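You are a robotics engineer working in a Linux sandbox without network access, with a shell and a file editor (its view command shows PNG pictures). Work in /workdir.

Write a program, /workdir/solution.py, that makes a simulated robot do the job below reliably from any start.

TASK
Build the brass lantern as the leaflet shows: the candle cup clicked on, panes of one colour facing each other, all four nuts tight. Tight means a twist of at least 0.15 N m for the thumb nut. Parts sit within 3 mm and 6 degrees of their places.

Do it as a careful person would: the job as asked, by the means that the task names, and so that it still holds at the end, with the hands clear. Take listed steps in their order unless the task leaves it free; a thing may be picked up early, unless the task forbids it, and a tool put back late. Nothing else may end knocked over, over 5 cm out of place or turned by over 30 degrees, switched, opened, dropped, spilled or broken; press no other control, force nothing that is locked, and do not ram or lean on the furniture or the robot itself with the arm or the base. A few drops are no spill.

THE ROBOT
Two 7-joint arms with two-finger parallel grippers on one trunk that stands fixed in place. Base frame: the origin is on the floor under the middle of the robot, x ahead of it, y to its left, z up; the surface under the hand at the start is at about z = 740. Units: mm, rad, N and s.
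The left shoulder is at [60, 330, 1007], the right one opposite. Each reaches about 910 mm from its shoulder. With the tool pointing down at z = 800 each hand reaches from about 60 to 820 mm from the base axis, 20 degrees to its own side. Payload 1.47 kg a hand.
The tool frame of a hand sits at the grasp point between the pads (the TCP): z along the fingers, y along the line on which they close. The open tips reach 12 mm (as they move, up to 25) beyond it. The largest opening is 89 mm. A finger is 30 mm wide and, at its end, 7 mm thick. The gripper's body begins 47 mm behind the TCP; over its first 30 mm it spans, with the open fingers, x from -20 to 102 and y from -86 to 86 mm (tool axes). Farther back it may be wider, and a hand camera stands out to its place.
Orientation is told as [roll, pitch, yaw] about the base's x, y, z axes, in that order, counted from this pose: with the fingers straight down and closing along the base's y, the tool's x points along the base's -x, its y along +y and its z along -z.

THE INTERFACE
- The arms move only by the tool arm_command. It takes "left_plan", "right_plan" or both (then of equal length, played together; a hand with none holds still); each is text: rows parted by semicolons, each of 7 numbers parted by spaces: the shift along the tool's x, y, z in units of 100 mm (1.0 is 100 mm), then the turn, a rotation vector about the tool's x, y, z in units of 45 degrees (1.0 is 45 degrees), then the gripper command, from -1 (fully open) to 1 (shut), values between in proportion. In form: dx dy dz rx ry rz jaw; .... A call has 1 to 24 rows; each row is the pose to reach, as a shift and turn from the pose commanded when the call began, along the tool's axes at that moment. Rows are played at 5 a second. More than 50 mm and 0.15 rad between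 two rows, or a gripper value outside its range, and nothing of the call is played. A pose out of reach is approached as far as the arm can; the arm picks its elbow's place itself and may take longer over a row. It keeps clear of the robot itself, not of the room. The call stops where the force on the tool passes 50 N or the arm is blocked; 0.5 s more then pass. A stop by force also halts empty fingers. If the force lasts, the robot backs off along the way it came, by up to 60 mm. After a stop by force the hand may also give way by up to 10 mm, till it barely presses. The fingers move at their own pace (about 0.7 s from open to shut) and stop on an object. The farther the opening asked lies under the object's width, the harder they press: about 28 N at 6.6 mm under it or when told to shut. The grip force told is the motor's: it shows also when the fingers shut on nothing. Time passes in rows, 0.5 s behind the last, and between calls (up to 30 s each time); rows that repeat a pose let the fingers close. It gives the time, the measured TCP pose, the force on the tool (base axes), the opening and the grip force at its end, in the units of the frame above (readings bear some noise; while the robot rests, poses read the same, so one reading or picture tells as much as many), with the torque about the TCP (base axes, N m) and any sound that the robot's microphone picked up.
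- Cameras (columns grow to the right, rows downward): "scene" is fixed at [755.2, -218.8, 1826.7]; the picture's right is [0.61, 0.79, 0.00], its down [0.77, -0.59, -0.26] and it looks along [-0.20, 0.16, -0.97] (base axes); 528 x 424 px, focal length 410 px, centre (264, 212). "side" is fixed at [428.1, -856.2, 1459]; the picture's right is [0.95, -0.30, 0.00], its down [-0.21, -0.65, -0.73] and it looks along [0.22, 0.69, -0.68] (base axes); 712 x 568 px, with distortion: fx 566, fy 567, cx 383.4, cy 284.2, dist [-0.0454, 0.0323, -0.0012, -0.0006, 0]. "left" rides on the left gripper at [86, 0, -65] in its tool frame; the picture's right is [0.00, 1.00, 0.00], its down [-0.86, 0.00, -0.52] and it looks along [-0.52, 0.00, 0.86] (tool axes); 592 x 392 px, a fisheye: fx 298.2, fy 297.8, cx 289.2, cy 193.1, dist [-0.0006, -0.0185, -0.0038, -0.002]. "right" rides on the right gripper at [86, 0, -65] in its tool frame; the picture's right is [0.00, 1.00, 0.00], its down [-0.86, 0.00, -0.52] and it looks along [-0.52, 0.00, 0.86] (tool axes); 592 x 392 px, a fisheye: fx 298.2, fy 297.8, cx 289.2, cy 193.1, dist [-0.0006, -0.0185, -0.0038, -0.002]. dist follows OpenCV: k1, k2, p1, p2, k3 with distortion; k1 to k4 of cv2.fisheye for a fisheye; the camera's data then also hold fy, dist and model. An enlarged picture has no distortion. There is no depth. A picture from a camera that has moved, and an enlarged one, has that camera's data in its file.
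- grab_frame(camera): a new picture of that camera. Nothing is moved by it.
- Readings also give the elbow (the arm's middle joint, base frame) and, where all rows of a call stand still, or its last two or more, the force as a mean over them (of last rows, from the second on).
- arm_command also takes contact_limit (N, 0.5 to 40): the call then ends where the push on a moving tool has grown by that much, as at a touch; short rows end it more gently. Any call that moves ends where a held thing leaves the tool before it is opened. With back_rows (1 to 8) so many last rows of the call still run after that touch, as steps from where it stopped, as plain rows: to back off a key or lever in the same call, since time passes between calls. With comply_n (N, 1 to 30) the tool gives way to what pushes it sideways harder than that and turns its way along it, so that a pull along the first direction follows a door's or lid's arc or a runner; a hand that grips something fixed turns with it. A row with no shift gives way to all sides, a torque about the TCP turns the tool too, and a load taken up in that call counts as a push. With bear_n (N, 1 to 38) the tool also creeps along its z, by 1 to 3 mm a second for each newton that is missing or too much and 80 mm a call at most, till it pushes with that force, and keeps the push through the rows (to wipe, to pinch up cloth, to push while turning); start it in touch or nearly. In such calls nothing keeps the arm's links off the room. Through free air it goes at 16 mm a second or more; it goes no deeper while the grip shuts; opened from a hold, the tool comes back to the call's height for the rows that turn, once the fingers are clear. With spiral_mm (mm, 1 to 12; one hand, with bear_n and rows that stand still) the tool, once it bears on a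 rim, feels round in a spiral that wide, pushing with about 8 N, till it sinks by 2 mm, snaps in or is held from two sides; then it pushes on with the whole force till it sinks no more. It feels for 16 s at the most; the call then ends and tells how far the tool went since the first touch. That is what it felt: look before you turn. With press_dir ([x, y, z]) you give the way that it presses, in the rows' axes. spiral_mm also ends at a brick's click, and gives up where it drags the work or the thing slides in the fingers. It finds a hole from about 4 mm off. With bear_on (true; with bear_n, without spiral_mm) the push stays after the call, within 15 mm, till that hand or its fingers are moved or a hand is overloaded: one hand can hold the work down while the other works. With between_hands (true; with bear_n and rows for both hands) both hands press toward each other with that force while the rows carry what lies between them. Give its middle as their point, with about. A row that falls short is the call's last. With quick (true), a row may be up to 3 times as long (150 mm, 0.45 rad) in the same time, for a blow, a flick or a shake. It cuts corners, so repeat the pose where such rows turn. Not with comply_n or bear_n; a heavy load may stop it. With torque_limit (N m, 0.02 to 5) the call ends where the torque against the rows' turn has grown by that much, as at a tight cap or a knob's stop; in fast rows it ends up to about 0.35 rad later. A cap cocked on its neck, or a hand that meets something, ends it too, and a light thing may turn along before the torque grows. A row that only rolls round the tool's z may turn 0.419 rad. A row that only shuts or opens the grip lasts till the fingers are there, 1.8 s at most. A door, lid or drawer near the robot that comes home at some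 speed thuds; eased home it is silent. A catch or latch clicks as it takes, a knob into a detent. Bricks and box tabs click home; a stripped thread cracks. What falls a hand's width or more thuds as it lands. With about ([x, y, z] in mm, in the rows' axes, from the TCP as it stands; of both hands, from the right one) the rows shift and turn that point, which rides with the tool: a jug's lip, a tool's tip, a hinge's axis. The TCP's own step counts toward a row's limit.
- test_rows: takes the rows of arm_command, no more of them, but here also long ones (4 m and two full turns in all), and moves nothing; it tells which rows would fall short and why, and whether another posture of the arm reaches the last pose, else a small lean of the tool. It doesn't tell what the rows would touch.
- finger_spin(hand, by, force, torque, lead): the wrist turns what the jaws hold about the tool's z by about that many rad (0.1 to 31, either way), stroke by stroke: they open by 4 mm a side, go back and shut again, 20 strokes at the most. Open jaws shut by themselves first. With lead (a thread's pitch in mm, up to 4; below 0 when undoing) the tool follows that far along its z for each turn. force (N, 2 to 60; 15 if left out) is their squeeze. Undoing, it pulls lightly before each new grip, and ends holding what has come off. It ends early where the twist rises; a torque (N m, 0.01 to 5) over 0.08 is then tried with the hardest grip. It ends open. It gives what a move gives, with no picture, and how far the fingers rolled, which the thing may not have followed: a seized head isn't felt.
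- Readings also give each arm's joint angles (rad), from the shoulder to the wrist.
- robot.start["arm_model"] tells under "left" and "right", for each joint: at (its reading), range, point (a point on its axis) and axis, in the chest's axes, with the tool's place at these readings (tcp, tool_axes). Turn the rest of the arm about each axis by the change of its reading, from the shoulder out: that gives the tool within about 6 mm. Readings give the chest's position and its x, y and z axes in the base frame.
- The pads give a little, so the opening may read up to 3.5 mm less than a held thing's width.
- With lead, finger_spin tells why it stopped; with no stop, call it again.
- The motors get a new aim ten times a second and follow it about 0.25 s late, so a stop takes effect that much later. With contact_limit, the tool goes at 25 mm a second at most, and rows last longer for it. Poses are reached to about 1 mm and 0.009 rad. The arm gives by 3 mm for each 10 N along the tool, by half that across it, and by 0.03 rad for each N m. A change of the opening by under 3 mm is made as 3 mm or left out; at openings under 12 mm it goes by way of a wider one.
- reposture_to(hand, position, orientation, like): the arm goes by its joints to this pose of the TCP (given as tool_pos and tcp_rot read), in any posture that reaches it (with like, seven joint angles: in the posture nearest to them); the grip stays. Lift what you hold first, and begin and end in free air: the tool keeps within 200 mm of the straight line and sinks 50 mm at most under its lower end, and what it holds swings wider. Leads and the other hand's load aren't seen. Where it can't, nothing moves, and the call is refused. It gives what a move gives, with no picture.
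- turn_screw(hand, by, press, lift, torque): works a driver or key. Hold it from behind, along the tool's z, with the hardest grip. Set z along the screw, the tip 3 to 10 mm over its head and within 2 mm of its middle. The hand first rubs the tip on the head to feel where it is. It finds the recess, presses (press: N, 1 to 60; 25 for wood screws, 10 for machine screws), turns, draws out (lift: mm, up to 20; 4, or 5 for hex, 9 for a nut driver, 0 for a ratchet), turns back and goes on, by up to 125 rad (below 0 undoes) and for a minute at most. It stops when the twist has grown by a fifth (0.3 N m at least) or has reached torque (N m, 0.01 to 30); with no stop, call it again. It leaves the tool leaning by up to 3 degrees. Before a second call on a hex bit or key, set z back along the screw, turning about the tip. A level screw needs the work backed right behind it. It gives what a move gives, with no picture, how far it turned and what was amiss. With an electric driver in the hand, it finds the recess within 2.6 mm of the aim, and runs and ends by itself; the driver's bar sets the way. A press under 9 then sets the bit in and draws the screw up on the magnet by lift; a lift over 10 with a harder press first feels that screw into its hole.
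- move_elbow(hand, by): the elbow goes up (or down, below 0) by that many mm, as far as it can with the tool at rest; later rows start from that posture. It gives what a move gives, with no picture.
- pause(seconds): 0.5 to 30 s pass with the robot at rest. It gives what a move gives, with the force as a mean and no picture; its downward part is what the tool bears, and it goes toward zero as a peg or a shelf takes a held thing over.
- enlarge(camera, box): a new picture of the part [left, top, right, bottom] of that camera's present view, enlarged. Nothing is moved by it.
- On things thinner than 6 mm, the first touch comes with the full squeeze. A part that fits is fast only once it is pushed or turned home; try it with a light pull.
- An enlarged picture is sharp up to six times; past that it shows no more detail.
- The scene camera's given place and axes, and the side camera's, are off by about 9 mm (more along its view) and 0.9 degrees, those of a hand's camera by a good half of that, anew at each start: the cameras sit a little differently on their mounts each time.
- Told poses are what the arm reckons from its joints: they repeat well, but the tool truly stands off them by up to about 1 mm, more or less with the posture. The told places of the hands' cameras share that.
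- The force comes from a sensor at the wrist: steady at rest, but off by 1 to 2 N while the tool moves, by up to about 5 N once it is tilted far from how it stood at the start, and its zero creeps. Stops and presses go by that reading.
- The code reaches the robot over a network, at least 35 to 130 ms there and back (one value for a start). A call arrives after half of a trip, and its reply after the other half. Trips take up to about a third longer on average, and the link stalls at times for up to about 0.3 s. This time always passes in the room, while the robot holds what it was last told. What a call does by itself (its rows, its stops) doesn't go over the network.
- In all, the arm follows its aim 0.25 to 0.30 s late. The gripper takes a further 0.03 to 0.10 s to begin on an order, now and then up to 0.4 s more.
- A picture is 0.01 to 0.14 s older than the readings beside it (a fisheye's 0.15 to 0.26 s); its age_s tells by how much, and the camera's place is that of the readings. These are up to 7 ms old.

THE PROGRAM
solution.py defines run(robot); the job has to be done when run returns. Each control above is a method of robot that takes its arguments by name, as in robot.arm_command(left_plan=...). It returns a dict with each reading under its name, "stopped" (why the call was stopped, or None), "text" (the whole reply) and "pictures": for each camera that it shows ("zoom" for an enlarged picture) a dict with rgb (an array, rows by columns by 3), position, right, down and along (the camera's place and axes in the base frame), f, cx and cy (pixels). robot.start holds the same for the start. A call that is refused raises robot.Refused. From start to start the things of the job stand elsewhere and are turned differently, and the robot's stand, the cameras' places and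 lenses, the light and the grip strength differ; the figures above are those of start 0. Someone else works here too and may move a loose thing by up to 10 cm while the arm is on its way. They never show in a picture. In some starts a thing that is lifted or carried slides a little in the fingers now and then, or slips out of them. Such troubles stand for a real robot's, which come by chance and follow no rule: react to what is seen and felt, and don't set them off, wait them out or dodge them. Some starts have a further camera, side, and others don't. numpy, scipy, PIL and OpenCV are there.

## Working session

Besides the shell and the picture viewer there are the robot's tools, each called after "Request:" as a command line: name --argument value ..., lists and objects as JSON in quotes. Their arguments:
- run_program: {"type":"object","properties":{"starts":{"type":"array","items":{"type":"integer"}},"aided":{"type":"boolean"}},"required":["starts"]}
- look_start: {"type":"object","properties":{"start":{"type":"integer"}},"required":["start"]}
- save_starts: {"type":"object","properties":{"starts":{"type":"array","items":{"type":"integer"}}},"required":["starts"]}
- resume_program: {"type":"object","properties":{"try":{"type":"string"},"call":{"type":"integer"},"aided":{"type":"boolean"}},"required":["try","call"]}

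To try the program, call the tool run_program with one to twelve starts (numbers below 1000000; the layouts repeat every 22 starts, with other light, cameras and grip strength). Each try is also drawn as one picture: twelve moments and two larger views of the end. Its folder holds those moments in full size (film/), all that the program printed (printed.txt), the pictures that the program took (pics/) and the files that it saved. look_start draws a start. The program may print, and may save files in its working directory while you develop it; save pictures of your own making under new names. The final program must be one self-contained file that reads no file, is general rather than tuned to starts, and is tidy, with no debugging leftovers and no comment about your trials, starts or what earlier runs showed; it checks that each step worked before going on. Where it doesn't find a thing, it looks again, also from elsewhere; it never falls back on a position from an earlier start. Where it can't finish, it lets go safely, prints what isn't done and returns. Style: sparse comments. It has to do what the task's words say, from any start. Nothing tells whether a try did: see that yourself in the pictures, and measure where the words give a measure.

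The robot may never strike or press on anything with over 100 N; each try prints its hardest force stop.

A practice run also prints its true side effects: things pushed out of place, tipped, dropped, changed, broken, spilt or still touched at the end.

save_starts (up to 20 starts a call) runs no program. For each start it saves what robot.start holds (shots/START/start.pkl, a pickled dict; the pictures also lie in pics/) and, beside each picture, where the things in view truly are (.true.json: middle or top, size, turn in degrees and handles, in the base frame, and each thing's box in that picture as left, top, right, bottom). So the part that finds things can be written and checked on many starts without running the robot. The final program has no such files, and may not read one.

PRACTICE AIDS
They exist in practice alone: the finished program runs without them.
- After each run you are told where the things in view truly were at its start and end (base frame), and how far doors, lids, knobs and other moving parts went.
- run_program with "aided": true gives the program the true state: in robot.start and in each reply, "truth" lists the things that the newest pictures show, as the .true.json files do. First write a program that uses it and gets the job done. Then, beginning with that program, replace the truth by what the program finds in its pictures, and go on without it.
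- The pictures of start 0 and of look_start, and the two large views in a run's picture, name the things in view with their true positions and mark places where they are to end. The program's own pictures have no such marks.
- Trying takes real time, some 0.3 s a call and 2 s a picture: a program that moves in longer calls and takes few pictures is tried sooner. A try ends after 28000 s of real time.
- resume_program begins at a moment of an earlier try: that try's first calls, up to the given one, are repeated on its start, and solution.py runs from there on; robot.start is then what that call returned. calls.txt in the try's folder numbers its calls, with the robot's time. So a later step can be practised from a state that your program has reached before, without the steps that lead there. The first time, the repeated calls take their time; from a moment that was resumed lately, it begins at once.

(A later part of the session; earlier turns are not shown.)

```bash
cd /workdir; sed -n 1,360p src/h_job.py
```

```text
# ---------------------------------------------------------------- the job

# The height over the table of each part's underside where it meets the lantern, and where it ends.
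HEIGHTS = {
    "cup": (33, FLOOR_Z), "candle": (51, 36), "post": (ROD_TOP_Z, FLOOR_Z), "panel": (POST_TOP_Z, FLOOR_Z),
    "pane": (POST_TOP_Z, FLOOR_Z + 36), "roof": (ROD_TOP_Z, POST_TOP_Z), "nut": (ROD_TOP_Z, ROOF_TOP_Z),
}
OVER_RODS = ROD_TOP_Z + 14
SIDES = [turn(Z, k * np.pi / 2) @ shift(y=50) for k in range(4)]
STEPS = ([("cup", "brass", np.eye(4)), ("candle", "white", np.eye(4))]
         + [("post", "dark", shift(*rod)) for rod in RODS]
         + [("panel", "brass", side) for side in SIDES]
         + [("pane", colour, side) for colour, side in zip(("blue", "orange") * 2, SIDES)]
         + [("roof", "brass", np.eye(4))]
         + [("nut", "brass", shift(*rod)) for rod in RODS])
NUDGES = [(0, 0), (0, 0), (1.8, 0), (-1.8, 0), (0, 1.8), (0, -1.8)]
PITCH, TWIST = 1.0, 0.3


class Builder:
    def __init__(self, robot):
        self.robot, self.readings = robot, dict(robot.start)
        self.hands = [Hand(robot, name, self.readings) for name in ("left", "right")]
        self.parts, self.refuted, self.tries, self.misses = [], [], 0, 0
        self.outline = self.places = self.margins = self.site = None

    def loose(self, kind, colour=None):
        return [part for part in self.parts
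                if part.kind == kind and part.seat is None and colour in (None, part.colour)]

    @property
    def foot(self):
        return self.loose("foot")[0]

    @property
    def built(self):
        return [part for part in self.parts if part.seat is not None]

    @property
    def slots(self):
        return [rack.pose @ shift(x, y, BOARD - TABLE) @ turn(Z, np.pi / 2) for rack in self.loose("rack") for x, y in HOLDERS]

    @property
    def carrier(self):
        return next((hand for hand in self.hands if hand.load), None)

    def other(self, hand):
        return self.hands[hand is self.hands[0]]

    def besides(self, *parts):
        return [part for part in self.parts if part not in parts]

    # ------------------------------------------------------------ moving about

    def room(self, hand, T):
        others = self.besides(hand.load)
        gap = clearance(gripper_shape(round(max(hand.width, hand.opening))), T, others)
        return min(gap, clearance(hand.load.shape, T @ hand.in_hand, others)) if hand.load else gap

    def lifted(self, hand, T, level):
        """The pose raised till nothing of the hand or its load is under the level."""
        points = [apply(T, gripper_shape(round(hand.opening)).corners)]
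        if hand.load:
            points.append(apply(T @ hand.in_hand, hand.load.shape.corners))
        return hand.within_reach(shift(z=max(level - np.vstack(points)[:, 2].min(), 0)) @ T)

    def on_own_side(self, hand, T):
        beyond = (self.foot.pose[1, 3] - apply(T, [(0, 0, 0), (0, 0, -247)])[:, 1]) * hand.side
        return beyond.max() < 90

    def park(self, hand):
        if hand.role != "parked":
            self.travel(hand, tool_pose((350, 440 * hand.side, 1020), 0.5 * hand.side), "parked")

    def travel(self, hand, goal, role="working"):
        """Up, across and down, clear of all that is known. Only one hand works over the table at a time."""
        other = self.other(hand)
        if role == "working" and not (other.role == "watching" and self.on_own_side(hand, goal)):
            self.park(other)
        hand.role = role
        if hand.wound(role == "working"):
            high = self.lifted(hand, hand.aim, 1000)
            if high[2, 3] > hand.aim[2, 3] + 10:
                self.check(hand, hand.move(high))
            self.check(hand, hand.unwind())
        routes = []
        for level in range(800 if self.parts else 920, 1000, 20):
            up, over = self.lifted(hand, hand.aim, level), self.lifted(hand, goal, level)
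            gaps = []
            for a, b, enough in ((up, over, 14), (hand.aim, up, 1), (over, goal, 1)):
                rooms = (self.room(hand, T) - enough for T in hand.path([b], 25, 0.25, a))
                gaps.append(next((room for room in rooms if room < 0), 0) if not any(gaps[:1]) else -99)
            routes.append((gaps[0] == 0, sum(gaps), -level if gaps[0] == 0 else level, up, over))
            if not any(gaps):
                break
        up, over = max(routes, key=lambda route: route[:3])[3:]
        goals = [T for T, end in ((up, hand.aim), (over, goal)) if norm(T - end) > 1] + [goal]
        self.check(hand, hand.move(*goals, still=2))

    def check(self, hand, stopped=None):
        part = hand.load
        if part:
            part.pose = hand.pose @ hand.in_hand
            if hand.opening < 0.3 * hand.grasp.width:
                hand.load = None
                raise Mishap(f"the {part.kind} slipped out of the fingers", part)
        if stopped:
            raise Mishap(f"the {hand.name} hand was stopped: {stopped}")

    def feel(self, hand, goal, slow=(0,), force=4):
        """A straight move that ends at a touch; it goes slowly round the given distances from its end.

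        Tells how far short of the goal the touch was."""
        way = goal[:3, 3] - hand.aim[:3, 3]
        left, poses = norm(way), []
        while left > 0 or not poses:
            ahead = min([left - mark - 5 for mark in slow if left > mark - 4] + [40])
            left = max(left - max(ahead, 2.5), 0)
            poses.append(frame(goal[:3, 3] - unit(way) * left, goal[:3, :3]))
        stopped = hand.play(poses[:24], contact_limit=force)
        self.check(hand)
        return (goal[:3, 3] - hand.pose[:3, 3]) @ unit(way) if stopped else 0.0

    def sink(self, hand, level, slow, force):
        return self.feel(hand, shift(z=level - hand.aim[2, 3]) @ hand.aim, slow, force)

    def withdraw(self, hand):
        """Straight up, till the hand and its load are clear of the lantern and of what else is near."""
        near = [part.corners[:, 2].max() for part in self.besides(hand.load)
                if norm((part.middle - hand.aim[:3, 3])[:2]) < part.shape.radius + 20]
        goal = self.lifted(hand, hand.aim, max(near + [BOARD + 20]) + 14)
        if norm(goal - hand.aim) > 1:
            self.check(hand, hand.move(goal, stride=20 if hand.load else 30, still=2))

    # ------------------------------------------------------------ looking

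    def look_from(self, hand, T):
        for _ in range(10):
            T = hand.within_reach(T)
            if not self.parts or self.room(hand, T) > 25:
                break
            T = shift(z=20) @ T
        self.travel(hand, T)
        return hand.picture()

    def tour(self, hand, turned=0):
        return [self.look_from(hand, viewpoint(at, swing + turned, raised)) for at, swing, raised in VIEWPOINTS[hand.name]]

    def look_round(self, point):
        hand = self.carrier or min(self.hands, key=lambda hand: norm(point - hand.shoulder) - 80 * (hand.role == "working"))
        hand.width = hand.width if hand.load else WIDEST
        bearing = hand.bearing(frame(point)) / DEG
        return [self.look_from(hand, viewpoint(point, bearing + swing, raised, 270))
                for swing, raised in ((-100, 5), (-35, 15), (35, 15), (100, 5))]

    def lacking(self, kind, colour):
        return STOCK[kind, colour] - sum((part.kind, part.colour) == (kind, colour) for part in self.parts)

    def missing(self):
        return [Part(*sort) for sort in STOCK if self.lacking(*sort)]

    def take_stock(self):
        views = []
        for hand in self.hands:
            own = self.tour(hand)
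            hand.mount = calibrate(own)
            for view in own:
                view.pose = view.told @ hand.mount
            hand.table = table_colour(own)
            for view in own:
                view.table = hand.table
            views += own
        survey = Survey(views, WORK_AREA)
        self.outline = survey.table_outline()
        self.register(survey)
        self.places, self.margins = survey.table_top(self.outline, self.parts)
        self.search(views)

    def register(self, survey):
        """Forgets the loose parts that the survey doesn't show in their places, and finds the missing ones."""
        for part in self.besides(self.carrier and self.carrier.load, *self.built):
            views = survey.showing(part.middle, 420)
            if len(views) < 2:
                continue
            if part.kind == "foot":
                self.find_lantern(survey)
            elif part.kind in LOOKALIKES or not self.refit(part, views, (2.5, 1.5, 1), 0.3):
                self.parts.remove(part)
        rivals = []
        for sample in self.missing():
            count = self.lacking(sample.kind, sample.colour)
            if sample.kind in LOOKALIKES:
                rivals += survey.find(sample, count + 2, self.parts, self.outline)
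            else:
                self.admit(survey.find(sample, count, self.parts, self.outline))
        self.admit(rivals)

    def admit(self, found):
        """Takes in the surest of the parts found; a sighting that a closer look has refuted counts for less."""
        for part in found:
            part.score -= 0.12 * sum(old.kind == part.kind and norm(old.middle - part.middle) < 10 for old in self.refuted)
        for part in sorted(found, key=lambda part: -part.score):
            if part.score > 0.1 and self.lacking(part.kind, part.colour) and not any(overlap(part, old) for old in self.parts):
                slot = self.slot_of(part)
                self.parts.append(part if slot is None else part.at(slot))

    def slot_of(self, part):
        for slot in self.slots if part.kind in SHEETS else ():
            offset = inv(slot) @ part.pose
            if norm(offset[:3, 3]) < 9 and abs(offset[0, 0]) > 0.98 and offset[2, 2] > 0.97:
                return slot @ turn(Z, np.pi * (offset[0, 0] < 0))
        return None

    def search(self, views):
        """Looks over the whole table again, from other places, while parts are missing."""
        for turned in (25, -25):
            if self.missing() and not self.carrier:
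                views = views[-11:] + [view for hand in self.hands for view in self.tour(hand, turned)]
                self.register(Survey(views, WORK_AREA))

    def refit(self, part, views, reaches, least):
        """Corrects a loose part's pose, if the views show it near there."""
        slot, others = self.slot_of(part), self.besides(part)
        if slot is not None:
            seen = part.at(slot).fit(views, others, (1, 0.4, 0.4, 4, 0.3, 0.3), slot @ shift(z=7))
            seen.search(reaches[0]).refine(reaches[1:])
        else:
            rolled = [part.at(frame(part.middle) @ pose) for pose in rests(part)] if part.kind == "nut" else []
            seen = likeliest([part.at(part.pose), *rolled], views, others, reaches)
        if seen.score > least:
            part.pose = seen.pose
        return seen.score > least

    def sight_rack(self, view, slot):
        """Measures the rack's place near a slot; tells by how much it was off."""
        rack = self.loose("rack")[0]
        fit = rack.fit([view], self.parts, (2, 2, 0.3, 0.05, 0.05, 0.5), frame(slot[:3, 3])).search(1.5).refine()
        if fit.score < 0.25:
            raise Mishap("the rack is not where it was", rack)
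        change, rack.pose = fit.pose @ inv(rack.pose), fit.pose
        return change

    def sight(self, hand, part):
        """Brings a part's pose up to date from a close picture."""
        if part.seat is not None:
            return self.sight_lantern(hand.picture(self.foot.corners))
        slot = self.slot_of(part)
        view = hand.picture(part.corners, 22 if slot is None else 45)
        if slot is not None:
            part.pose = self.sight_rack(view, slot) @ slot
        if not self.refit(part, [view], (2, 1.3, 0.8, 0.5), 0.4 if slot is None else 0.25):
            self.refuted.append(part.at(part.pose))
            raise Mishap(f"the {part.kind} is not where it was", part)

    @property
    def lantern(self):
        shape = merged([(self.foot.shape, np.eye(4))] + [(part.shape, shift(z=part.rise) @ part.seat) for part in self.built])
        return Part("lantern", "brass", upright(self.foot.pose, 100), shape)

    def lantern_in(self, views):
        """The foot's pose as the views show it, with all that is on it."""
        fit = self.lantern.fit(views, self.besides(self.foot, *self.built), (2.5, 2.5, 1.2, 0.3, 0.3, 1.5))
        if fit.search(2).refine().score < 0.3:
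            raise Mishap("the lantern is not where it was", self.foot)
        return fit.pose

    def sight_lantern(self, *views):
        self.foot.pose = self.lantern_in(views)
        for part in self.built:
            part.pose = self.foot.pose @ shift(z=part.rise) @ part.seat

    def find_lantern(self, survey):
        try:
            self.sight_lantern(*survey.showing(self.foot.middle))
        except Mishap:
            for found in survey.find(self.lantern, 1, self.besides(self.foot, *self.built), self.outline):
                turned = heading(found.pose[:3, 0]) - heading(self.foot.pose[:3, 0])
                self.foot.pose = found.pose @ turn(Z, wrap(turned, np.pi / 2) - turned)
                self.sight_lantern(*survey.showing(self.foot.middle))

    def tied(self, view):
        """The view, shifted so that it shows the lantern where another view did."""
        view.pose = self.foot.pose @ inv(self.lantern_in([view])) @ view.pose
        return view

    def sight_load(self, views, hand):
        """Measures how the part lies in the fingers."""
        part, tool = hand.load, views[0].tool
        part.pose = tool @ hand.in_hand
        near, far = (part.fit(views, self.built, spread, tool @ shift(z=12)).search(spread[0]).search(1.5).refine()
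                     for spread in ((1.5, 0.15, 3, 0.3, 1.5, 0.4), (5, 0.2, 8, 0.5, 6, 0.6)))
        fit = far if far.score > near.score + 0.05 else near
        if fit.score < 0.2:
            raise Mishap(f"the {part.kind} is not seen in the fingers")
        part.pose, hand.grasp = fit.pose, hand.grasp._replace(pose=inv(fit.pose) @ tool)

    def second_view(self, hand, points):
        """The other hand's view of the lantern, from across the first hand's line of sight."""
        other = self.other(hand)
        poses = lookouts(other, self.foot.pose)
        along = abs(unit(((poses @ LENS)[:, :3, 3] - self.foot.middle) * [1, 1, 0]) @ hand.aim[:3, 0])
        away = norm(poses[:, :3, 3] - other.aim[:3, 3], axis=1)
        best = (other.strain(poses) + 2 * np.maximum(along - 0.75, 0) + np.minimum(away, 30) / 200).argmin()
        if away[best] > 20:
            self.travel(other, poses[best], "watching")
        view = other.picture(points)
        view.fingers.append((gripper_shape(round(hand.opening)), hand.pose))
        return view

    # ------------------------------------------------------------ picking and placing

    def easiest(self, part, targets, rises, **wishes):
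        """The (hand, grasp, target) that takes the part to one of the targets most easily, or None."""
        hands = [self.carrier] if self.carrier else self.hands
        ways = [(hand, plan(hand, part, targets, rises, self.parts, tries=self.tries, **wishes)) for hand in hands]
        ways = [(way[0] + 0.1 * (hand.role != "working"), hand, *way[1:]) for hand, way in ways if way]
        return min(ways, key=lambda way: way[0])[1:] if ways else None

    def take(self, part, choose):
        """Grips the part by the grasp that choose gives; tells the hand and the part's target."""
        hand, grasp, target = choose()
        if hand.load:
            return hand, target
        for _ in range(3):
            hand.width = grasp.opening
            self.travel(hand, part.gripped @ grasp.pose @ shift(z=-HOVER))
            self.sight(hand, part)
            goal = part.gripped @ grasp.pose
            change = inv(hand.aim) @ goal @ shift(z=-HOVER)
            if (norm(change[:3, 3]) < 12 and norm(rotvec(change)) < 0.17
                    and clearance(gripper_shape(grasp.opening), goal, self.parts) > 1.5):
                break
            hand, grasp, target = choose()
        else:
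            raise Mishap(f"the {part.kind}'s pose is unclear", part)
        self.check(hand, hand.move(goal @ shift(z=-40)))
        if self.feel(hand, goal, (0, 20)) > 4:
            hand.move(goal @ shift(z=-HOVER))
            raise Mishap(f"the fingers met something beside the {part.kind}", part)
        if abs(hand.grip(0) - grasp.width) > 1.8:
            hand.grip(grasp.opening)
            hand.move(goal @ shift(z=-HOVER))
            raise Mishap(f"the fingers missed the {part.kind}", part)
        hand.load, part.seat = part, None
        hand.grasp = Grasp(grasp.pose, hand.opening, released(grasp.width, grasp.opening))
        return hand, target

    def lift(self, hand):
        if hand.load.corners[:, 2].min() < BOARD + LIFT - 10:
            self.check(hand, hand.move(shift(z=LIFT) @ hand.aim, stride=15, still=0))

    def let_go(self, hand):
        self.check(hand)
        hand.load = None
        hand.grip(hand.grasp.opening)
        self.withdraw(hand)

    def free_room(self, part, heights):
        """How far each place on the table is from the other parts that stand higher than it."""
        points = np.vstack([apply(other.pose, other.shape.hull) for other in self.besides(part)])
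```

```bash
cd /workdir; sed -n 360,700p src/h_job.py
```

```text
        points = np.vstack([apply(other.pose, other.shape.hull) for other in self.besides(part)])
        room = np.zeros(len(heights))
        for height in np.unique(heights):
            tree = cKDTree(points[points[:, 2] > height + 5, :2])
            room[heights == height] = tree.query(self.places[heights == height, :2])[0]
        return room

    def spots(self, part, hands):
        """A few free, flat places from which one of the hands can take the part."""
        heights = ground(self.places, self.parts)
        size = part.shape.radius + 10
        flat = np.all([ground(self.places + step, self.parts) == heights for step in polygon(size, 0, 8)], 0)
        track = np.linspace(self.foot.pose[:2, 3], self.site, 8)
        room = np.minimum(self.free_room(part, heights), cKDTree(track).query(self.places[:, :2])[0] - 95)
        far = np.min([norm((self.places - hand.shoulder)[:, :2], axis=1) for hand in hands], 0)
        cost = (2 * np.maximum(abs(far - 590) - 50, 0) + norm(self.places - part.middle, axis=1) / 4
                + 3 * np.maximum(size + 50 - room, 0) + 5 * np.maximum(size + 35 - self.margins, 0))
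        cost[~flat | (room < size) | (self.margins < size) | (far > 690)] = np.inf
        found = []
        while len(found) < 5 and np.isfinite(cost.min()):
            found.append(np.r_[self.places[cost.argmin(), :2], heights[cost.argmin()]])
            cost[norm((self.places - found[-1])[:, :2], axis=1) < 40] = np.inf
        return found

    def ready(self, part, pose, hands):
        """Whether a hand could reach in over the top end of the lying part, as it must to stand it up."""
        axis, place = pose[:3, 2], (pose @ HOLDS[part.kind][0].place)[:3, 3]
        picks = [tool_pose(place + 25 * Z, heading(axis) + flip, 50 * DEG * np.cross(Z, axis)) for flip in (0, np.pi)]
        return any(min(hand.strain(T) for hand in hands) < 1.5 and clearance(gripper_shape(40), T, self.besides(part)) > 8
                   for T in picks)

    def havens(self, part, hands):
        """Groups of poses, with their costs, in which the part can be left for one of the hands; the best first."""
        if part.kind in SHEETS:
            sheets = [other.middle for other in self.besides(part) if other.kind in SHEETS]
            yield [(pose, min(norm(slot[:3, 3] - hand.shoulder) for hand in hands) / 100) for slot in self.slots
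                   if all(norm((middle - slot[:3, 3])[:2]) > 55 for middle in sheets) for pose in alike(part.kind, slot)]
            return
        spots = list(enumerate(self.spots(part, hands)))
        yield [(frame(spot) @ resting(part, 0, yaw), 0.1 * rank) for rank, spot in spots for yaw in range(0, 360, 15)]
        lying = [(frame(spot) @ resting(part, 90, yaw), 0.1 * rank) for rank, spot in spots for yaw in range(0, 360, 20)]
        lying = [(pose, cost + 2 * (not self.ready(part, pose, hands))) for pose, cost in lying]
        for drop in (0, 4):
            yield [(shift(z=drop) @ pose @ turn(Z, roll), cost) for pose, cost in lying for roll in (0, np.pi)]

    def set_aside(self, part, hands):
        def choose():
            for group in filter(None, self.havens(part, hands)):
                targets, extra = zip(*group)
                way = self.easiest(part, targets, (28,), extra=extra)
                if way:
                    return way
            raise NoWay(f"the {part.kind} can't be gripped", part)

        hand, target = self.take(part, choose)
        self.lift(hand)
        self.travel(hand, shift(z=28) @ target @ hand.grasp.pose)
        view = hand.picture(np.vstack([part.corners, part.at(target).corners]), 20)
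        self.sight_load([view], hand)
        if part.kind in SHEETS:
            target = frame(self.nudge(hand)) @ self.sight_rack(view, target) @ target
        self.check(hand, hand.move(shift(z=20) @ target @ hand.grasp.pose))
        if self.sink(hand, hand.aim[2, 3] - 24, (4, 18), 4) > 11:
            self.misses += 1
            raise Mishap(f"the {part.kind} met something on its way down")
        self.let_go(hand)

    def nudge(self, hand):
        """A small level shift, another one after each miss."""
        return hand.aim[:3, :2] @ NUDGES[self.misses % len(NUDGES)] * [1, 1, 0]

    # ------------------------------------------------------------ building

    def secure_nuts(self):
        """Moves the nuts that lie on the brink of the board, from where they could roll off the table."""
        self.put_down()
        for nut in sorted(self.loose("nut"), key=lambda nut: nut.middle[0]):
            under = ground(nut.middle + polygon(14, 0, 8), self.parts)
            if np.ptp(under) > 0 and nut.middle[2] > TABLE + 17 and nut.pose[2, 2] < 0.95:
                with suppress(NoWay):
                    self.set_aside(nut, self.hands)

    def choose_site(self):
        """The place for the foot that both arms reach best."""
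        far = np.max([norm((self.places - hand.shoulder)[:, :2], axis=1) for hand in self.hands], 0)
        room = self.free_room(self.foot, self.places[:, 2]) * (ground(self.places, self.parts) == TABLE)
        cost = far + 10 * np.maximum(82 - self.margins, 0) + 12 * np.maximum(110 - room, 0)
        self.site = self.places[cost.argmin(), :2]

    def fetch_foot(self):
        """Slides the foot to its site by a rod."""
        foot = self.foot
        for _ in range(4):
            way = np.r_[self.site - foot.pose[:2, 3], 0]
            if norm(way) < 15:
                return
            rod = max(RODS, key=lambda rod: foot.pose[:3, :2] @ rod @ way)
            lead = foot.pose[:3, :2] @ rod
            angle = wrap(heading(lead) - heading(way))
            swung = 2 * np.arctan(np.tan(angle / 2) * np.exp(-norm(way) / 200)) - angle
            pull = frame(way + rot(Z * swung) @ lead - lead)
            options = []
            for hand, quarter, pitch in product(self.hands, range(4), (0, 10, 20, 30)):
                grasp = tool_pose((*rod, 124), quarter * np.pi / 2) @ turn(Y, pitch * DEG) @ shift(z=-12)
                T = foot.pose @ grasp
                cost = sum(hand.strain(P) for P in (T, T @ shift(z=-80), pull @ T)) + 0.1 * (hand.role != "working")
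                options.append((cost, hand, grasp))
            _, hand, grasp = min(options, key=lambda option: option[0])
            hand.width = 30
            self.travel(hand, foot.pose @ grasp @ shift(z=-75))
            self.sight_lantern(hand.picture(foot.corners))
            self.check(hand, hand.move(foot.pose @ grasp @ shift(z=-55)))
            if self.feel(hand, foot.pose @ grasp, ()) > 4 or not 5 < hand.grip(0) < 9:
                raise Mishap("the fingers missed the rod", foot)
            stopped = hand.move(shift(z=1) @ pull @ hand.aim, stride=14)
            hand.grip(30)
            pivot = hand.pose @ inv(grasp) @ shift(*rod, 124)
            self.check(hand, hand.move(hand.aim @ shift(z=-75), still=2))
            view = hand.picture()
            guesses = [foot.at(shift(*pivot[:2, 3], TABLE) @ turn(Z, heading(foot.pose[:3, 0]) + extra * DEG) @ shift(*-rod))
                       for extra in range(-50, 51, 4)]
            foot.pose = likeliest(guesses, [view], self.besides(foot), (3, 2, 1)).pose
            self.sight_lantern(view)
            self.check(hand, stopped)

    def height_over(self, part, seat):
        """How far over the seat the part is; infinite if it isn't in line with it."""
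        offset = inv(self.foot.pose @ seat) @ part.pose
        return offset[2, 3] if norm(offset[:2, 3]) < 3 and offset[2, 2] > 0.99 else np.inf

    def measure(self, hand):
        """Measures the lantern and the load over it, from two sides."""
        part = hand.load
        points = np.vstack([part.corners, self.foot.corners])
        own, second = hand.picture(points, 12), self.second_view(hand, points)
        if part.kind == "roof":
            # The roof hides the lantern from its own hand, so it is the roof that ties the views together.
            self.sight_load([own], hand)
            seen = part.fit([second], self.built, (2, 2, 2, 0.3, 0.3, 0.3)).search(2).refine().pose
            second.pose = part.pose @ inv(seen) @ second.pose
            self.sight_lantern(own, second)
        else:
            self.sight_lantern(own)
            self.sight_load([own, self.tied(second)], hand)

    def line_up(self, hand, seat, depth):
        """Brings the load to just over the mouth of its seat."""
        def over(rise):
            return self.foot.pose @ shift(z=rise) @ seat @ hand.grasp.pose

        self.travel(hand, over(OVER_RODS - seat[2, 3]))
        self.measure(hand)
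        if seat[2, 3] + depth < POST_TOP_Z:
            self.check(hand, hand.move(over(OVER_RODS - seat[2, 3]), still=0))
            self.check(hand, hand.move(over(depth + 14), contact_limit=4, still=2))
            self.sight_lantern(hand.picture(self.foot.corners[self.foot.corners[:, 2] < TABLE + 40], 12))
        self.check(hand, hand.move(frame(self.nudge(hand)) @ over(depth + 7), stride=20))

    def thread(self, hand, seat, depth):
        """Starts a sheet into its grooves. A corner that catches turns it almost unfelt, so it is looked at."""
        self.sink(hand, hand.aim[2, 3] - 18, (4, 11), 7)
        self.measure(hand)
        corners = apply(inv(self.foot.pose @ seat) @ hand.load.pose, [(-42.5, 0, 0), (42.5, 0, 0)])
        if corners[:, 2].max() > depth - 3 or np.ptp(corners[:, 2]) > 5 or self.height_over(hand.load, seat) > depth:
            self.misses += 1
            raise Mishap(f"the {hand.load.kind} didn't enter its grooves")

    def lower(self, hand, seat, depth, gap):
        """Lowers the load into its seat, whose mouth is depth over it, or to the gap over it."""
        home, first = hand.pose[2, 3] - (hand.load.pose - self.foot.pose @ seat)[2, 3], max(gap, 4)
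        for _ in range(4):
            short = first + self.sink(hand, home + first, (depth - first,), 12)
            if not first + 2 < short < depth - 12:
                break
            hand.move(frame(0.15 * hand.read("force") * [1, 1, 0] + 2 * Z) @ hand.aim, still=0)
        if short > depth - 4:
            self.misses += 1
            raise Mishap(f"the {hand.load.kind} didn't go in")
        if not gap and short < 6:
            self.sink(hand, home - 5, (0, 8), 5)

    def click_on(self, hand):
        for force in (30, 38):
            hand.play([shift(z=-2 * k) @ hand.aim for k in range(1, 16)], contact_limit=force)
            if "snap" in self.readings["text"] or self.feel(hand, shift(z=7) @ hand.aim, (0, 5), 3) > 2:
                return
        raise Mishap("the cup didn't click on")

    def screw_down(self, hand, seat):
        lowest = (self.foot.pose @ seat)[2, 3] + 34
        hand.load, hand.width = None, hand.grasp.opening
        for _ in range(7):
            if hand.aim[2, 3] < lowest and hand.opening > hand.grasp.width + 4:
                self.check(hand, hand.move(shift(z=lowest + 2 - hand.aim[2, 3]) @ hand.aim))
            if "twist" in (hand.act("finger_spin", by=16, lead=PITCH, torque=TWIST)["stopped"] or ""):
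                return True
        return False

    def confirm(self, hand, part, seat):
        """Looks whether the part is in its seat, and how far down."""
        points = np.vstack([part.corners, self.foot.corners])
        views = [] if part.kind == "roof" else [hand.picture(points, 12)]
        views = [self.tied(view) for view in views + [self.second_view(hand, points)]]
        entry, height = HEIGHTS[part.kind]
        fits = [part.at(self.foot.pose @ shift(z=rise) @ seat).fit(views, self.besides(part), (0.5, 0.5, 1.5, 0.3, 0.3, 1))
                for rise in np.arange(0, entry - height - 2, 4)]
        best = fits[0].search(1, 200).refine()
        if best.score < 0.45 or part.kind == "nut":
            best = max([best] + [fit.search(1, 200).refine() for fit in fits[1:]], key=lambda fit: fit.score)
        if best.score > 0.25:
            part.seat, part.rise = seat, max((best.pose - self.foot.pose @ seat)[2, 3], 0)
            part.pose = self.foot.pose @ shift(z=part.rise) @ seat
        return best.score > 0.25

    def next_part(self, kind, colour, seat):
        if self.carrier:
            return self.carrier.load
        begun = [part for part in self.built if not part.home]
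        if begun:
            return begun[0]
        if not self.loose(kind, colour):
            self.search([])
        if not self.loose(kind, colour):
            raise Mishap(f"no {kind} is to be found")
        return min(self.loose(kind, colour), key=lambda part: min(norm(part.middle - hand.shoulder) for hand in self.hands))

    def fetch(self, part, seats, gap):
        """Takes the part by a grasp that lets it go into its seat, after setting it down another way if need be."""
        def choose():
            base, slanted = self.foot.pose @ shift(z=gap), 0.5 if part.seat is None else np.inf
            way = self.easiest(part, [base @ seat for seat in seats], (OVER_RODS - seats[0][2, 3] - gap,),
                               dislike=lambda poses: np.where(from_above(poses) | (part.kind != "nut"), 0, slanted))
            if not way:
                raise NoWay(f"the {part.kind} can't be taken to its place", part)
            return way[0], way[1], inv(base) @ way[2]

        for _ in range(3):
            try:
                return self.take(part, choose)
            except NoWay:
                if part.seat is not None:
                    raise
                top = self.foot.pose @ tool_pose((*seats[0][:2, 3], OVER_RODS + 2 * part.shape.middle[2] + 10), 0)
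                hands = sorted(self.hands, key=lambda hand: -hand.posture(top)[0])
                self.set_aside(part, hands if hands[1].posture(top)[0] > 15 else hands[:1])
        return self.take(part, choose)

    def put_in(self, part, seats):
        """Takes the part into its seat as far as one grasp allows; tells whether it is home."""
        kind, depth = part.kind, HEIGHTS[part.kind][0] - seats[0][2, 3]
        begun = part.seat is not None
        # With a safe grip on a panel the hand would meet the candle, so the panel slides the last of its way alone.
        gap = 8 * (kind == "panel" and not begun)
        hand, seat = self.fetch(part, [part.seat] if begun else seats, gap)
        if not begun:
            self.lift(hand)
            self.line_up(hand, seat, depth)
            if kind in SHEETS:
                self.thread(hand, seat, depth)
        self.lower(hand, seat, depth, gap)
        if kind == "cup":
            self.click_on(hand)
        fast = kind != "nut" or from_above(hand.grasp.pose) and self.screw_down(hand, seat)
        self.let_go(hand)
        if not self.confirm(hand, part, seat):
            raise Mishap(f"the {kind} is not in its place", part)
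        part.home = fast and part.rise < 2
        return part.home

    def fit_on(self, kind, colour, place):
        seats = alike(kind, shift(z=HEIGHTS[kind][1]) @ place)
        part = self.next_part(kind, colour, seats[0])
        if not any(self.put_in(part, seats) for _ in range(2)):
            raise Mishap(f"the {kind} is not home")
        part.rise = 0.0

    def recover(self, mishap):
        for hand in self.hands:
            if hand.role == "working":
                if not hand.load and hand.width == 0:
                    hand.grip(hand.grasp.opening if hand.grasp else 30)
                self.withdraw(hand)
        if mishap.part:
            views = self.look_round(mishap.part.middle)
            self.register(Survey(views, WORK_AREA))
            self.search(views)

    def persist(self, step, *arguments):
        """Does the step, and tries again after each mishap."""
        trouble, self.misses = None, 0
        for self.tries in range(10):
            try:
                if trouble:
                    self.recover(trouble)
                return step(*arguments)
            except Mishap as mishap:
                trouble = mishap
        raise trouble

    def build(self):
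        self.take_stock()
        if not self.loose("foot"):
            raise Mishap("the foot is not to be found")
        self.choose_site()
        self.persist(self.secure_nuts)
        self.persist(self.fetch_foot)
        for step in STEPS:
            self.persist(self.fit_on, *step)

    def put_down(self):
        if self.carrier:
            self.set_aside(self.carrier.load, self.hands)

    def stand_clear(self):
        for hand in sorted(self.hands, key=lambda hand: hand.role != "working"):
            self.park(hand)


def from_above(poses):
    return (poses[..., 2, 2] < -0.998) & (poses[..., 2, 3] > 31) & (abs(poses[..., :2, 3]).max(-1) < 2.5)


def run(robot):
    builder = Builder(robot)
    for stage in (builder.build, lambda: builder.persist(builder.put_down), lambda: builder.persist(builder.stand_clear)):
        try:
            stage()
        except (Mishap, robot.Refused) as trouble:
            print(f"Gave up: {trouble}.")
    left = [kind for kind, _, _ in STEPS[sum(part.home for part in builder.parts):]]
    print(f"Not fitted: {', '.join(left)}." if left else "The lantern is built.")
```

```bash
cd /workdir; cat dev/dbg.py dev/trace.py dev/e5.py dev/e6.py dev/e7.py dev/ed.py dev/off.py dev/build.sh; nproc; free -g
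```

```text
# ---- development hooks
import pickle as _pk, time as _tm, json as _js
_LOG=open('log.txt','w',buffering=1); _T0=_tm.time()
def log(*a): print(*a,file=_LOG)
def r1(v,n=1): return np.round(np.asarray(v,float),n).tolist()
def pstr(T): return '%s R%s'%(r1(T[:3,3]),r1(rotvec(T)/DEG))
_call=Hand.call
NCALL=[0]
def _logged(self,control,**k):
    r=_call(self,control,**k); NCALL[0]+=1
    if control in('enlarge','grab_frame'):
        return r
    extra={a:b for a,b in k.items() if not a.endswith('_plan') and a!='hand'}
    n=k.get(self.name+'_plan','').count(';')+1
    tail=[l[:16] if 'as was asked' in l and k.get('contact_limit') else l[:400] for l in r['text'].split('\n') if not l.startswith(('time','left_','right_','chest','left joints','right joints','truth','stops so far'))]
    log('  #%d %.0fs/%.0f %s %s n%d %s -> %s F%s T%s op%s/%s q%s %s'%(NCALL[0],r.get('time',0),_tm.time()-_T0,self.name[0],control[:5],n,extra or '',r1(self.read('tool_pos')),r1(self.read('force')),r1(self.read('torque'),2),self.opening,self.read('gripper_force'),r1(self.read('joint angles')),tail or ''))
    return r
Hand.call=_logged
def draw(view,items,others=(),name=None):
    im=view.rgb[...,::-1].copy()
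    for k,(shape,pose) in enumerate(items):
        e=Edges(view,shape,pose,[o for o in others if o[0] is not shape],500)
        for u in e.pixels: cv2.circle(im,(int(u[0]*16),int(u[1]*16)),10,[(0,255,0),(255,0,255),(0,255,255)][k%3],-1,cv2.LINE_AA,4)
    if name: cv2.imwrite('d%03d_%s.jpg'%(NCALL[0],name),im,[1,92])
    return im
def truth(readings,name): return [t for t in readings['truth'] if t['name']==name]
def tpose(t): return shift(*t['centre'][:2],t['foot_top_z'][0])@turn(Z,t['yaw']*DEG)
_play=Hand.play
def _pl(self,poses,**k):
    r=_play(self,poses,**k); m=self.pose; g=poses[-1]
    _LOG.seek(_LOG.tell()-1); log(' e%s%s'%(r1(m[:3,3]-g[:3,3]),r1(rotvec(m@inv(g))/DEG,2))); return r
Hand.play=_pl

# ---- tracing
import traceback as _tb
_refine=Fit.refine
LASTFIT=[]
def _ref(self,*a,**k):
    r=_refine(self,*a,**k); LASTFIT.append(self); del LASTFIT[:-40]; return r
Fit.refine=_ref
_pic=Hand.picture
VIEWS=[]; PICLOG=open('views.txt','w',buffering=1)
def _p(self,*a,**k):
    v=_pic(self,*a,**k); v.n=NCALL[0]; VIEWS.append(v); del VIEWS[:-3]; print(NCALL[0],self.name,self.opening,file=PICLOG); return v
Hand.picture=_p
def _wrap(cls,name,after):
    f=getattr(cls,name)
    def g(self,*a,**k):
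        t=_tm.time(); before=after(self,'pre',a,None)
        try: r=f(self,*a,**k)
        except Mishap as e:
            log('  !!',name,e); after(self,'fail',a,before); raise
        after(self,'post',a,(before,r,_tm.time()-t)); return r
    setattr(cls,name,g)
def tnear(b,part):
    tt=[t for t in b.readings.get('truth',[]) if KIND.get(t['name'])==part.kind]
    if not tt: return ''
    t=min(tt,key=lambda t:norm(t['centre']-part.middle)); return 'truth d%s yaw %s tilt %s z%s'%(r1(part.middle-t['centre']),t['yaw'],t['tilt'],t['foot_top_z'])
KIND={'lantern foot':'foot','short candle':'candle','corner post':'post','pierced panel':'panel','orange pane':'pane','blue pane':'pane','domed roof':'roof','candle cup':'cup'}
def listing(b):
    for p in b.parts:
        if p.seat is None: log('    P',p.kind,p.colour,r1(p.middle),'%.2f'%p.score,'tilt %.0f'%(np.arccos(np.clip(p.pose[2,2],-1,1))/DEG),tnear(b,p))
    log('    missing',[(s.kind,s.colour,b.lacking(s.kind,s.colour)) for s in b.missing()])
def _sight(b,when,a,x):
    hand,part=a[:2]
    if when=='pre': return part.pose
    log('  sight',part.kind,pstr(part.pose),'scores',[round(float(f.score),2) for f in LASTFIT[-(4 if part.kind=='nut' else 1):]],tnear(b,part))
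    draw(VIEWS[-1],[(part.shape,part.pose)],[(p.shape,p.pose) for p in b.parts if p is not part],part.kind)
_wrap(Builder,'sight',_sight)
def _lant(b,when,a,x):
    if when=='pre': return b.foot.pose
    f=LASTFIT[-1]; loads=[(h.load.shape,h.load.pose) for h in b.hands if h.load]
    log('  lantern',pstr(f.pose),'score %.2f'%f.score,'step',r1(f.step[:3]),r1(f.step[3:]/DEG,2),tnear(b,b.foot))
    it=[(f.shape,f.pose)]
    if f.score<0.45:
      for k,v in enumerate(a[0]): draw(v,it,it+loads,'lantern%d'%k)
_wrap(Builder,'lantern_in',_lant)
def _load(b,when,a,x):
    views,hand=a
    if when=='pre': return hand.in_hand
    f=max(LASTFIT[-2:],key=lambda f:f.score+0.05*(f is LASTFIT[-2])); log('  load score',[round(float(f.score),2) for f in LASTFIT[-2:]],'step',r1(f.step[:3],2),r1(f.step[3:]/DEG,2),'doubt',r1(f.doubt[:3],2),r1(f.doubt[3:]/DEG,2))
    for k,v in enumerate(views): draw(v,[(f.shape,f.pose)],[],'load%d'%k)
_wrap(Builder,'sight_load',_load)
def _conf(b,when,a,x):
    hand,part,seat=a
    if when=='pre': return
    fs=[f for f in LASTFIT if f.shape is part.shape and f.views[-1] is VIEWS[-1]]
    if not fs: return
    f=max(fs,key=lambda f:f.score)
    log('  confirm',part.kind,[round(float(f.score),2) for f in fs[:8]],'best %.2f'%f.score,pstr(inv(b.foot.pose@seat)@f.pose),'n',[len(e.index) for e,_ in f.edges(500)],tnear(b,part))
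    for k,v in enumerate(f.views): draw(v,[(f.shape,f.pose)],f.others,'confirm%d'%k)
_wrap(Builder,'confirm',_conf)
def _res(name):
    def h(b,when,a,x):
        if when=='post': log('  %s ->'%name,x[1] if name!='take' else (x[1][0].name,pstr(x[1][0].in_hand)),'%.1fs'%x[2])
    return h
def _meas(b,when,a,x):
    if when!='post': return
    part=a[0].load; tt=b.readings.get('truth',[])
    f=[t for t in tt if KIND.get(t['name'])=='foot']; p=[t for t in tt if KIND.get(t['name'])==part.kind]
    if f and p:
        t=min(p,key=lambda t:norm(t['centre']-part.middle)); d=(part.middle-b.foot.middle)-(np.array(t['centre'])-f[0]['centre'])
        log('  RELERR',part.kind,r1(d@np.array([unit(a[0].pose[:3,0]*[1,1,0]),unit(a[0].pose[:3,1]*[1,1,0]),Z]).T),'tilt',t['tilt'],'est %.1f'%(np.arccos(min(part.pose[2,2],1))/DEG))
_wrap(Builder,'measure',_meas)
def _rack(b,when,a,x):
    if when=='pre': return
    f=LASTFIT[-1]; log('  rack score %.2f'%f.score,'step',r1(f.step[:3]),r1(f.step[3:]/DEG,2),'doubt',r1(f.doubt[:3],2))
_wrap(Builder,'sight_rack',_rack)
for _n in ('feel','take','screw_down','thread','lower'): _wrap(Builder,_n,_res(_n))
def _reg(b,when,a,x):
    if when=='pre': save(b,'reg%d'%NCALL[0],[v.n for v in a[0].views])
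    else: log('  register',when,x and '%.1fs'%x[2]); listing(b)
_wrap(Builder,'register',_reg)
def _rec(b,when,a,x):
    if when=='pre':
        log('MISHAP',NCALL[0],'try',b.tries,a[0]); print('mishap',NCALL[0],'%.0fs'%b.readings.get('time',0),a[0]); MISHAP[:]=[a[0]]; save(b,'m%d'%NCALL[0])
MISHAP=[]
_wrap(Builder,'recover',_rec)
def _pers(b,when,a,x):
    if when=='pre': log('STEP',len(b.built),a[0].__name__,a[1:3]); save(b,'%s%d'%(a[0].__name__[:3],len(b.built)))
_wrap(Builder,'persist',_pers)
_plan=plan
def plan(hand,part,*a,**k):
    t=_tm.time(); r=_plan(hand,part,*a,**k)
    log('  plan',hand.name,part.kind,r1(part.middle),r and ('cost %.2f'%r[0],pstr(r[1].pose),r[1].opening,'pick',r1(hand.posture(part.pose@r[1].pose),2),r1((part.pose@r[1].pose)[:3,2],2),'place',r1(hand.posture(r[2]@r[1].pose),2),r1((r[2]@r[1].pose)[:3,2],2)),'%.1fs'%(_tm.time()-t)); return r
def _enc(b,v):
    if isinstance(v,Part): return ('PART',b.parts.index(v) if v in b.parts else None)
    if isinstance(v,Grasp): return ('GRASP',tuple(v))
    return v
def _dec(b,v):
    if isinstance(v,tuple) and len(v)==2 and isinstance(v[0],str):
        if v[0]=='PART': return None if v[1] is None else b.parts[v[1]]
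        if v[0]=='GRASP': return Grasp(*v[1])
    return v
def save(b,tag,extra=None):
    st={'parts':[{k:v for k,v in p.__dict__.items() if k!='shape'} for p in b.parts],'n':NCALL[0],'extra':extra,'truth':b.readings.get('truth'),
        'readings':{k:v for k,v in b.readings.items() if k!='pictures'},'mishap':MISHAP and (str(MISHAP[0]),_enc(b,MISHAP[0].part)),
        'more':{k:_enc(b,v) for k,v in b.__dict__.items() if k not in('parts','hands','readings','robot','refuted') and not callable(v)},
        'hands':[{k:_enc(b,v) for k,v in h.__dict__.items() if k not in('robot','readings')} for h in b.hands]}
    for h in st['hands']: h['lens']=dict(h['lens'],rgb=h['lens']['rgb'].shape)
    _pk.dump(st,open('st_%s.pkl'%tag,'wb')); log('=== saved',tag,'call',NCALL[0],'time',b.readings.get('time'),'real %.0f'%(_tm.time()-_T0),'cpu %.0f rss %d'%(_tm.process_time(),__import__('resource').getrusage(0).ru_maxrss/1024))
def restore(robot,f):
    st=_pk.load(open('/workdir/runs/'+f,'rb')); b=Builder.__new__(Builder); b.robot=robot; b.readings=dict(st['readings']); b.parts=[]
    if robot: b.readings.update(robot.start)
    b.refuted=[]
    for d in st['parts']: p=Part(d['kind'],d['colour']); p.__dict__.update(d); b.parts.append(p)
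    b.hands=[]
    for d in st['hands']:
        h=Hand.__new__(Hand); h.drift=1.0; h.__dict__.update({k:_dec(b,v) for k,v in d.items()}); h.robot=robot; h.readings=b.readings; b.hands.append(h)
        h.lens=dict(h.lens,rgb=np.zeros(h.lens['rgb'],np.uint8))
    NCALL[0]=st['n']; b.__dict__.update({k:_dec(b,v) for k,v in st['more'].items()})
    global ST; ST=st
    for p,d in zip(b.parts,st['parts']):
        if 'home' not in d: p.home=p.seat is not None
    if st['mishap']: MISHAP[:]=[Mishap(st['mishap'][0],_dec(b,st['mishap'][1]))]
    return b
_run=run
def run(robot):
    try: _run(robot)
    except Exception as e:
        log(_tb.format_exc()); print(_tb.format_exc()[-500:])
def _quick(self,hand,seat):
    hand.load,hand.width=None,hand.grasp.opening; return True
Builder.screw_down=_quick
_pi=Builder.put_in
def _pq(self,part,seats):
    r=_pi(self,part,seats)
    if part.kind=='nut' and any(from_above(h.grasp.pose) and h.role=='working' for h in self.hands if h.grasp):
        part.home=True; rise=part.rise; FAKE.append((part,rise)); return True
    return r
FAKE=[]
Builder.put_in=_pq
_fo=Builder.fit_on
def fit_on(self,*a):
    _fo(self,*a)
    for p,r in FAKE: p.rise=r
Builder.fit_on=fit_on
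_run=run
def run(robot):
    try: _run(robot)
    except Exception as e:
        log(_tb.format_exc()); print(_tb.format_exc()[-500:])
def run(robot):
    try:
        b=restore(robot,'016_start7/st_m80.pkl'); h=b.hands[1]; part=h.load
        h.move(shift(z=15)@h.aim,still=2); A=h.aim
        for d in (0,.3,.6,.9,1.2,1.5,1.2,.9,.6,0):
            h.play([shift(d,0,0)@A]*2); p0=h.pose[:3,3]
            v=h.picture(b.foot.corners[b.foot.corners[:,2]<TABLE+40],12); T=Builder.lantern_in(b,[v])
            log('>> cmd',d,'read',r1(p0-A[:3,3],2),'after',r1(h.pose[:3,3]-A[:3,3],2),'cam',r1(v.tool[:3,3]-A[:3,3],2),'seen',r1(apply(inv(T),v.tool[:3,3])@b.foot.pose[:3,:3].T+b.foot.pose[:3,3]-A[:3,3],2))
        C=shift(566.2-A[0,3],-5.2-A[1,3],0)@A
        for d in ((0,0),(.7,0),(1.4,0),(2.2,0),(3.2,0),(-1.4,0),(-2.2,0),(0,1.4),(0,-1.4),(0,2.4)):
            h.move(shift(*d,-6)@C,still=2); f0=h.read('force'); t0=h.read('torque')
            s=b.sink(h,840,(10,),12); log('>> d',d,'short',r1(s),r1(h.pose[:3,3]),'F',r1(h.read('force')-f0))
            if s>2:
                h.play([shift(z=-3)@h.aim]*3); log('>>    pressed',r1(h.pose[:3,3]),'F',r1(h.read('force')-f0),'T',r1(h.read('torque')-t0,2))
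                h.play([shift(z=-3)@h.aim]*3); log('>>    pressed',r1(h.pose[:3,3]),'F',r1(h.read('force')-f0),'T',r1(h.read('torque')-t0,2))
            h.move(shift(z=858-h.aim[2,3])@h.aim,stride=8,still=2)
        v=h.picture(b.foot.corners); log('>>',b.readings['truth'][:3])
    except Exception as e:
        log(_tb.format_exc()); print(_tb.format_exc()[-500:])
def sub(p,*pairs):
    p='/workdir/'+p; s=open(p).read()
    for a,b in pairs:
        assert s.count(a)==1,(p,a,s.count(a))
        s=s.replace(a,b)
    open(p,'w').write(s)
def between(p,a,b,new):
    p='/workdir/'+p; s=open(p).read(); i=s.index(a); j=s.index(b,i) if b else len(s)
    open(p,'w').write(s[:i]+new+s[j:])
import glob,os,time,pickle,sys
src=''.join(open(f).read() for f in sorted(glob.glob('/workdir/src/*.py')))
os.chdir('/workdir/v')
exec(compile(src,'/workdir/v/all.py','exec')); open('/workdir/v/all.py','w').write(src)
exec(open('/workdir/dev/dbg0.py').read())
KIND={'lantern foot':'foot','short candle':'candle','corner post':'post','pierced panel':'panel','orange pane':'pane','blue pane':'pane','domed roof':'roof','candle cup':'cup'}
def load(run):
    pics,tr=pickle.load(open(f'/workdir/runs/{run}/survey.pkl','rb'))
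    T={}
    for t in tr: T[(t['name'],*t['centre'])]=t
    f=f'/workdir/runs/{run}/mount.pkl'
    if not os.path.exists(f):
        m={}
        for h in pics:
            t0=time.time(); m[h]=calibrate([View(p,np.eye(4)) for p in pics[h]]); print(run,h,pstr(m[h]),round(time.time()-t0,1),'s')
        pickle.dump(m,open(f,'wb'))
    m=pickle.load(open(f,'rb'))
    return {h:[View(p,m[h]) for p in pics[h]] for h in pics},list(T.values())
RUNS=[os.path.basename(os.path.dirname(f)) for f in sorted(glob.glob('/workdir/runs/*/survey.pkl'))]
def rect(v,F,ra,rb,res,grid=10):
    A,B=np.meshgrid(np.arange(ra[0],ra[1],res),np.arange(rb[1],rb[0],-res))
    u=v.project(apply(F,np.dstack([A,B,0*A]))).astype(np.float32)
    im=cv2.remap(v.rgb[...,::-1].copy(),u[...,0],u[...,1],cv2.INTER_CUBIC); o=im.copy()
    for x in np.arange(np.ceil(ra[0]/grid)*grid,ra[1],grid):
        c=int(round((x-ra[0])/res)); cv2.line(o,(c,0),(c,9999),(0,255,0))
        if round(x/grid)%2==0:
            for q in(im,o): cv2.putText(q,'%g'%x,(c+1,10),0,.35,(255,255,255))
    for y in np.arange(np.ceil(rb[0]/grid)*grid,rb[1],grid):
        c=int(round((rb[1]-y)/res)); cv2.line(o,(0,c),(9999,c),(0,255,0))
        if round(y/grid)%2==0:
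            for q in(im,o): cv2.putText(q,'%g'%y,(1,c-1),0,.35,(255,255,255))
    return cv2.addWeighted(im,.8,o,.2,0)
def tile(ims,cols,out):
    H=max(i.shape[0] for i in ims);W=max(i.shape[1] for i in ims)
    o=np.zeros((H*((len(ims)+cols-1)//cols),W*cols,3),np.uint8)
    for k,i in enumerate(ims): o[k//cols*H:k//cols*H+i.shape[0],k%cols*W:k%cols*W+i.shape[1]]=i
    cv2.imwrite(out,o)
import json
class Stub: pass
_tr=open('/workdir/dev/trace.py').read(); import pickle as _pk; NCALL=[0]; MISHAP=[]
exec(_tr[_tr.index('def _enc'):])
def state(run,tag): return restore(None,f'{run}/st_{tag}.pkl')
def picfile(run,n):
    fs=[f for f in sorted(glob.glob(f'/workdir/runs/{run}/pics/*.png'),key=lambda f:int(f.split('/')[-1].split('_')[0])) if '/000_' not in f]
    rows=[l.split() for l in open(f'/workdir/runs/{run}/views.txt')]
    return {int(r[0]):(f,r[1],float(r[2])) for r,f in zip(rows[::-1],fs[::-1])}[n]
def pic(run,n,b):
    f,name,opening=picfile(run,n); d=json.load(open(f[:-3]+'json')); d['rgb']=cv2.imread(f)[...,::-1].copy()
    for k in('position','right','down','along','dist'):
        if k in d: d[k]=np.array(d[k])
    hand=b.hands[name=='right']; v=View(d,hand.mount,opening,hand.table); v.n=n
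    return v
def draw2(view,items,size=None,others=()):
    im=view.rgb[...,::-1].copy()
    for k,(shape,pose) in enumerate(items):
        for u in Edges(view,shape,pose,others,500).pixels: cv2.circle(im,(int(u[0]*16),int(u[1]*16)),10,[(0,255,0),(255,0,255)][k%2],-1,cv2.LINE_AA,4)
    return cv2.resize(im,(size,size*im.shape[0]//im.shape[1]),interpolation=cv2.INTER_AREA) if size else im
#!/bin/bash
cd /workdir; if [ -n "$1" ]; then cat src/*.py dev/dbg.py dev/trace.py dev/$1.py > solution.py; else cat src/*.py > solution.py; fi; python3 -m py_compile solution.py && wc -l solution.py
2
               total        used        free      shared  buff/cache   available
Mem:               3           0           3           0           0           3
Swap:              0           0           0
```

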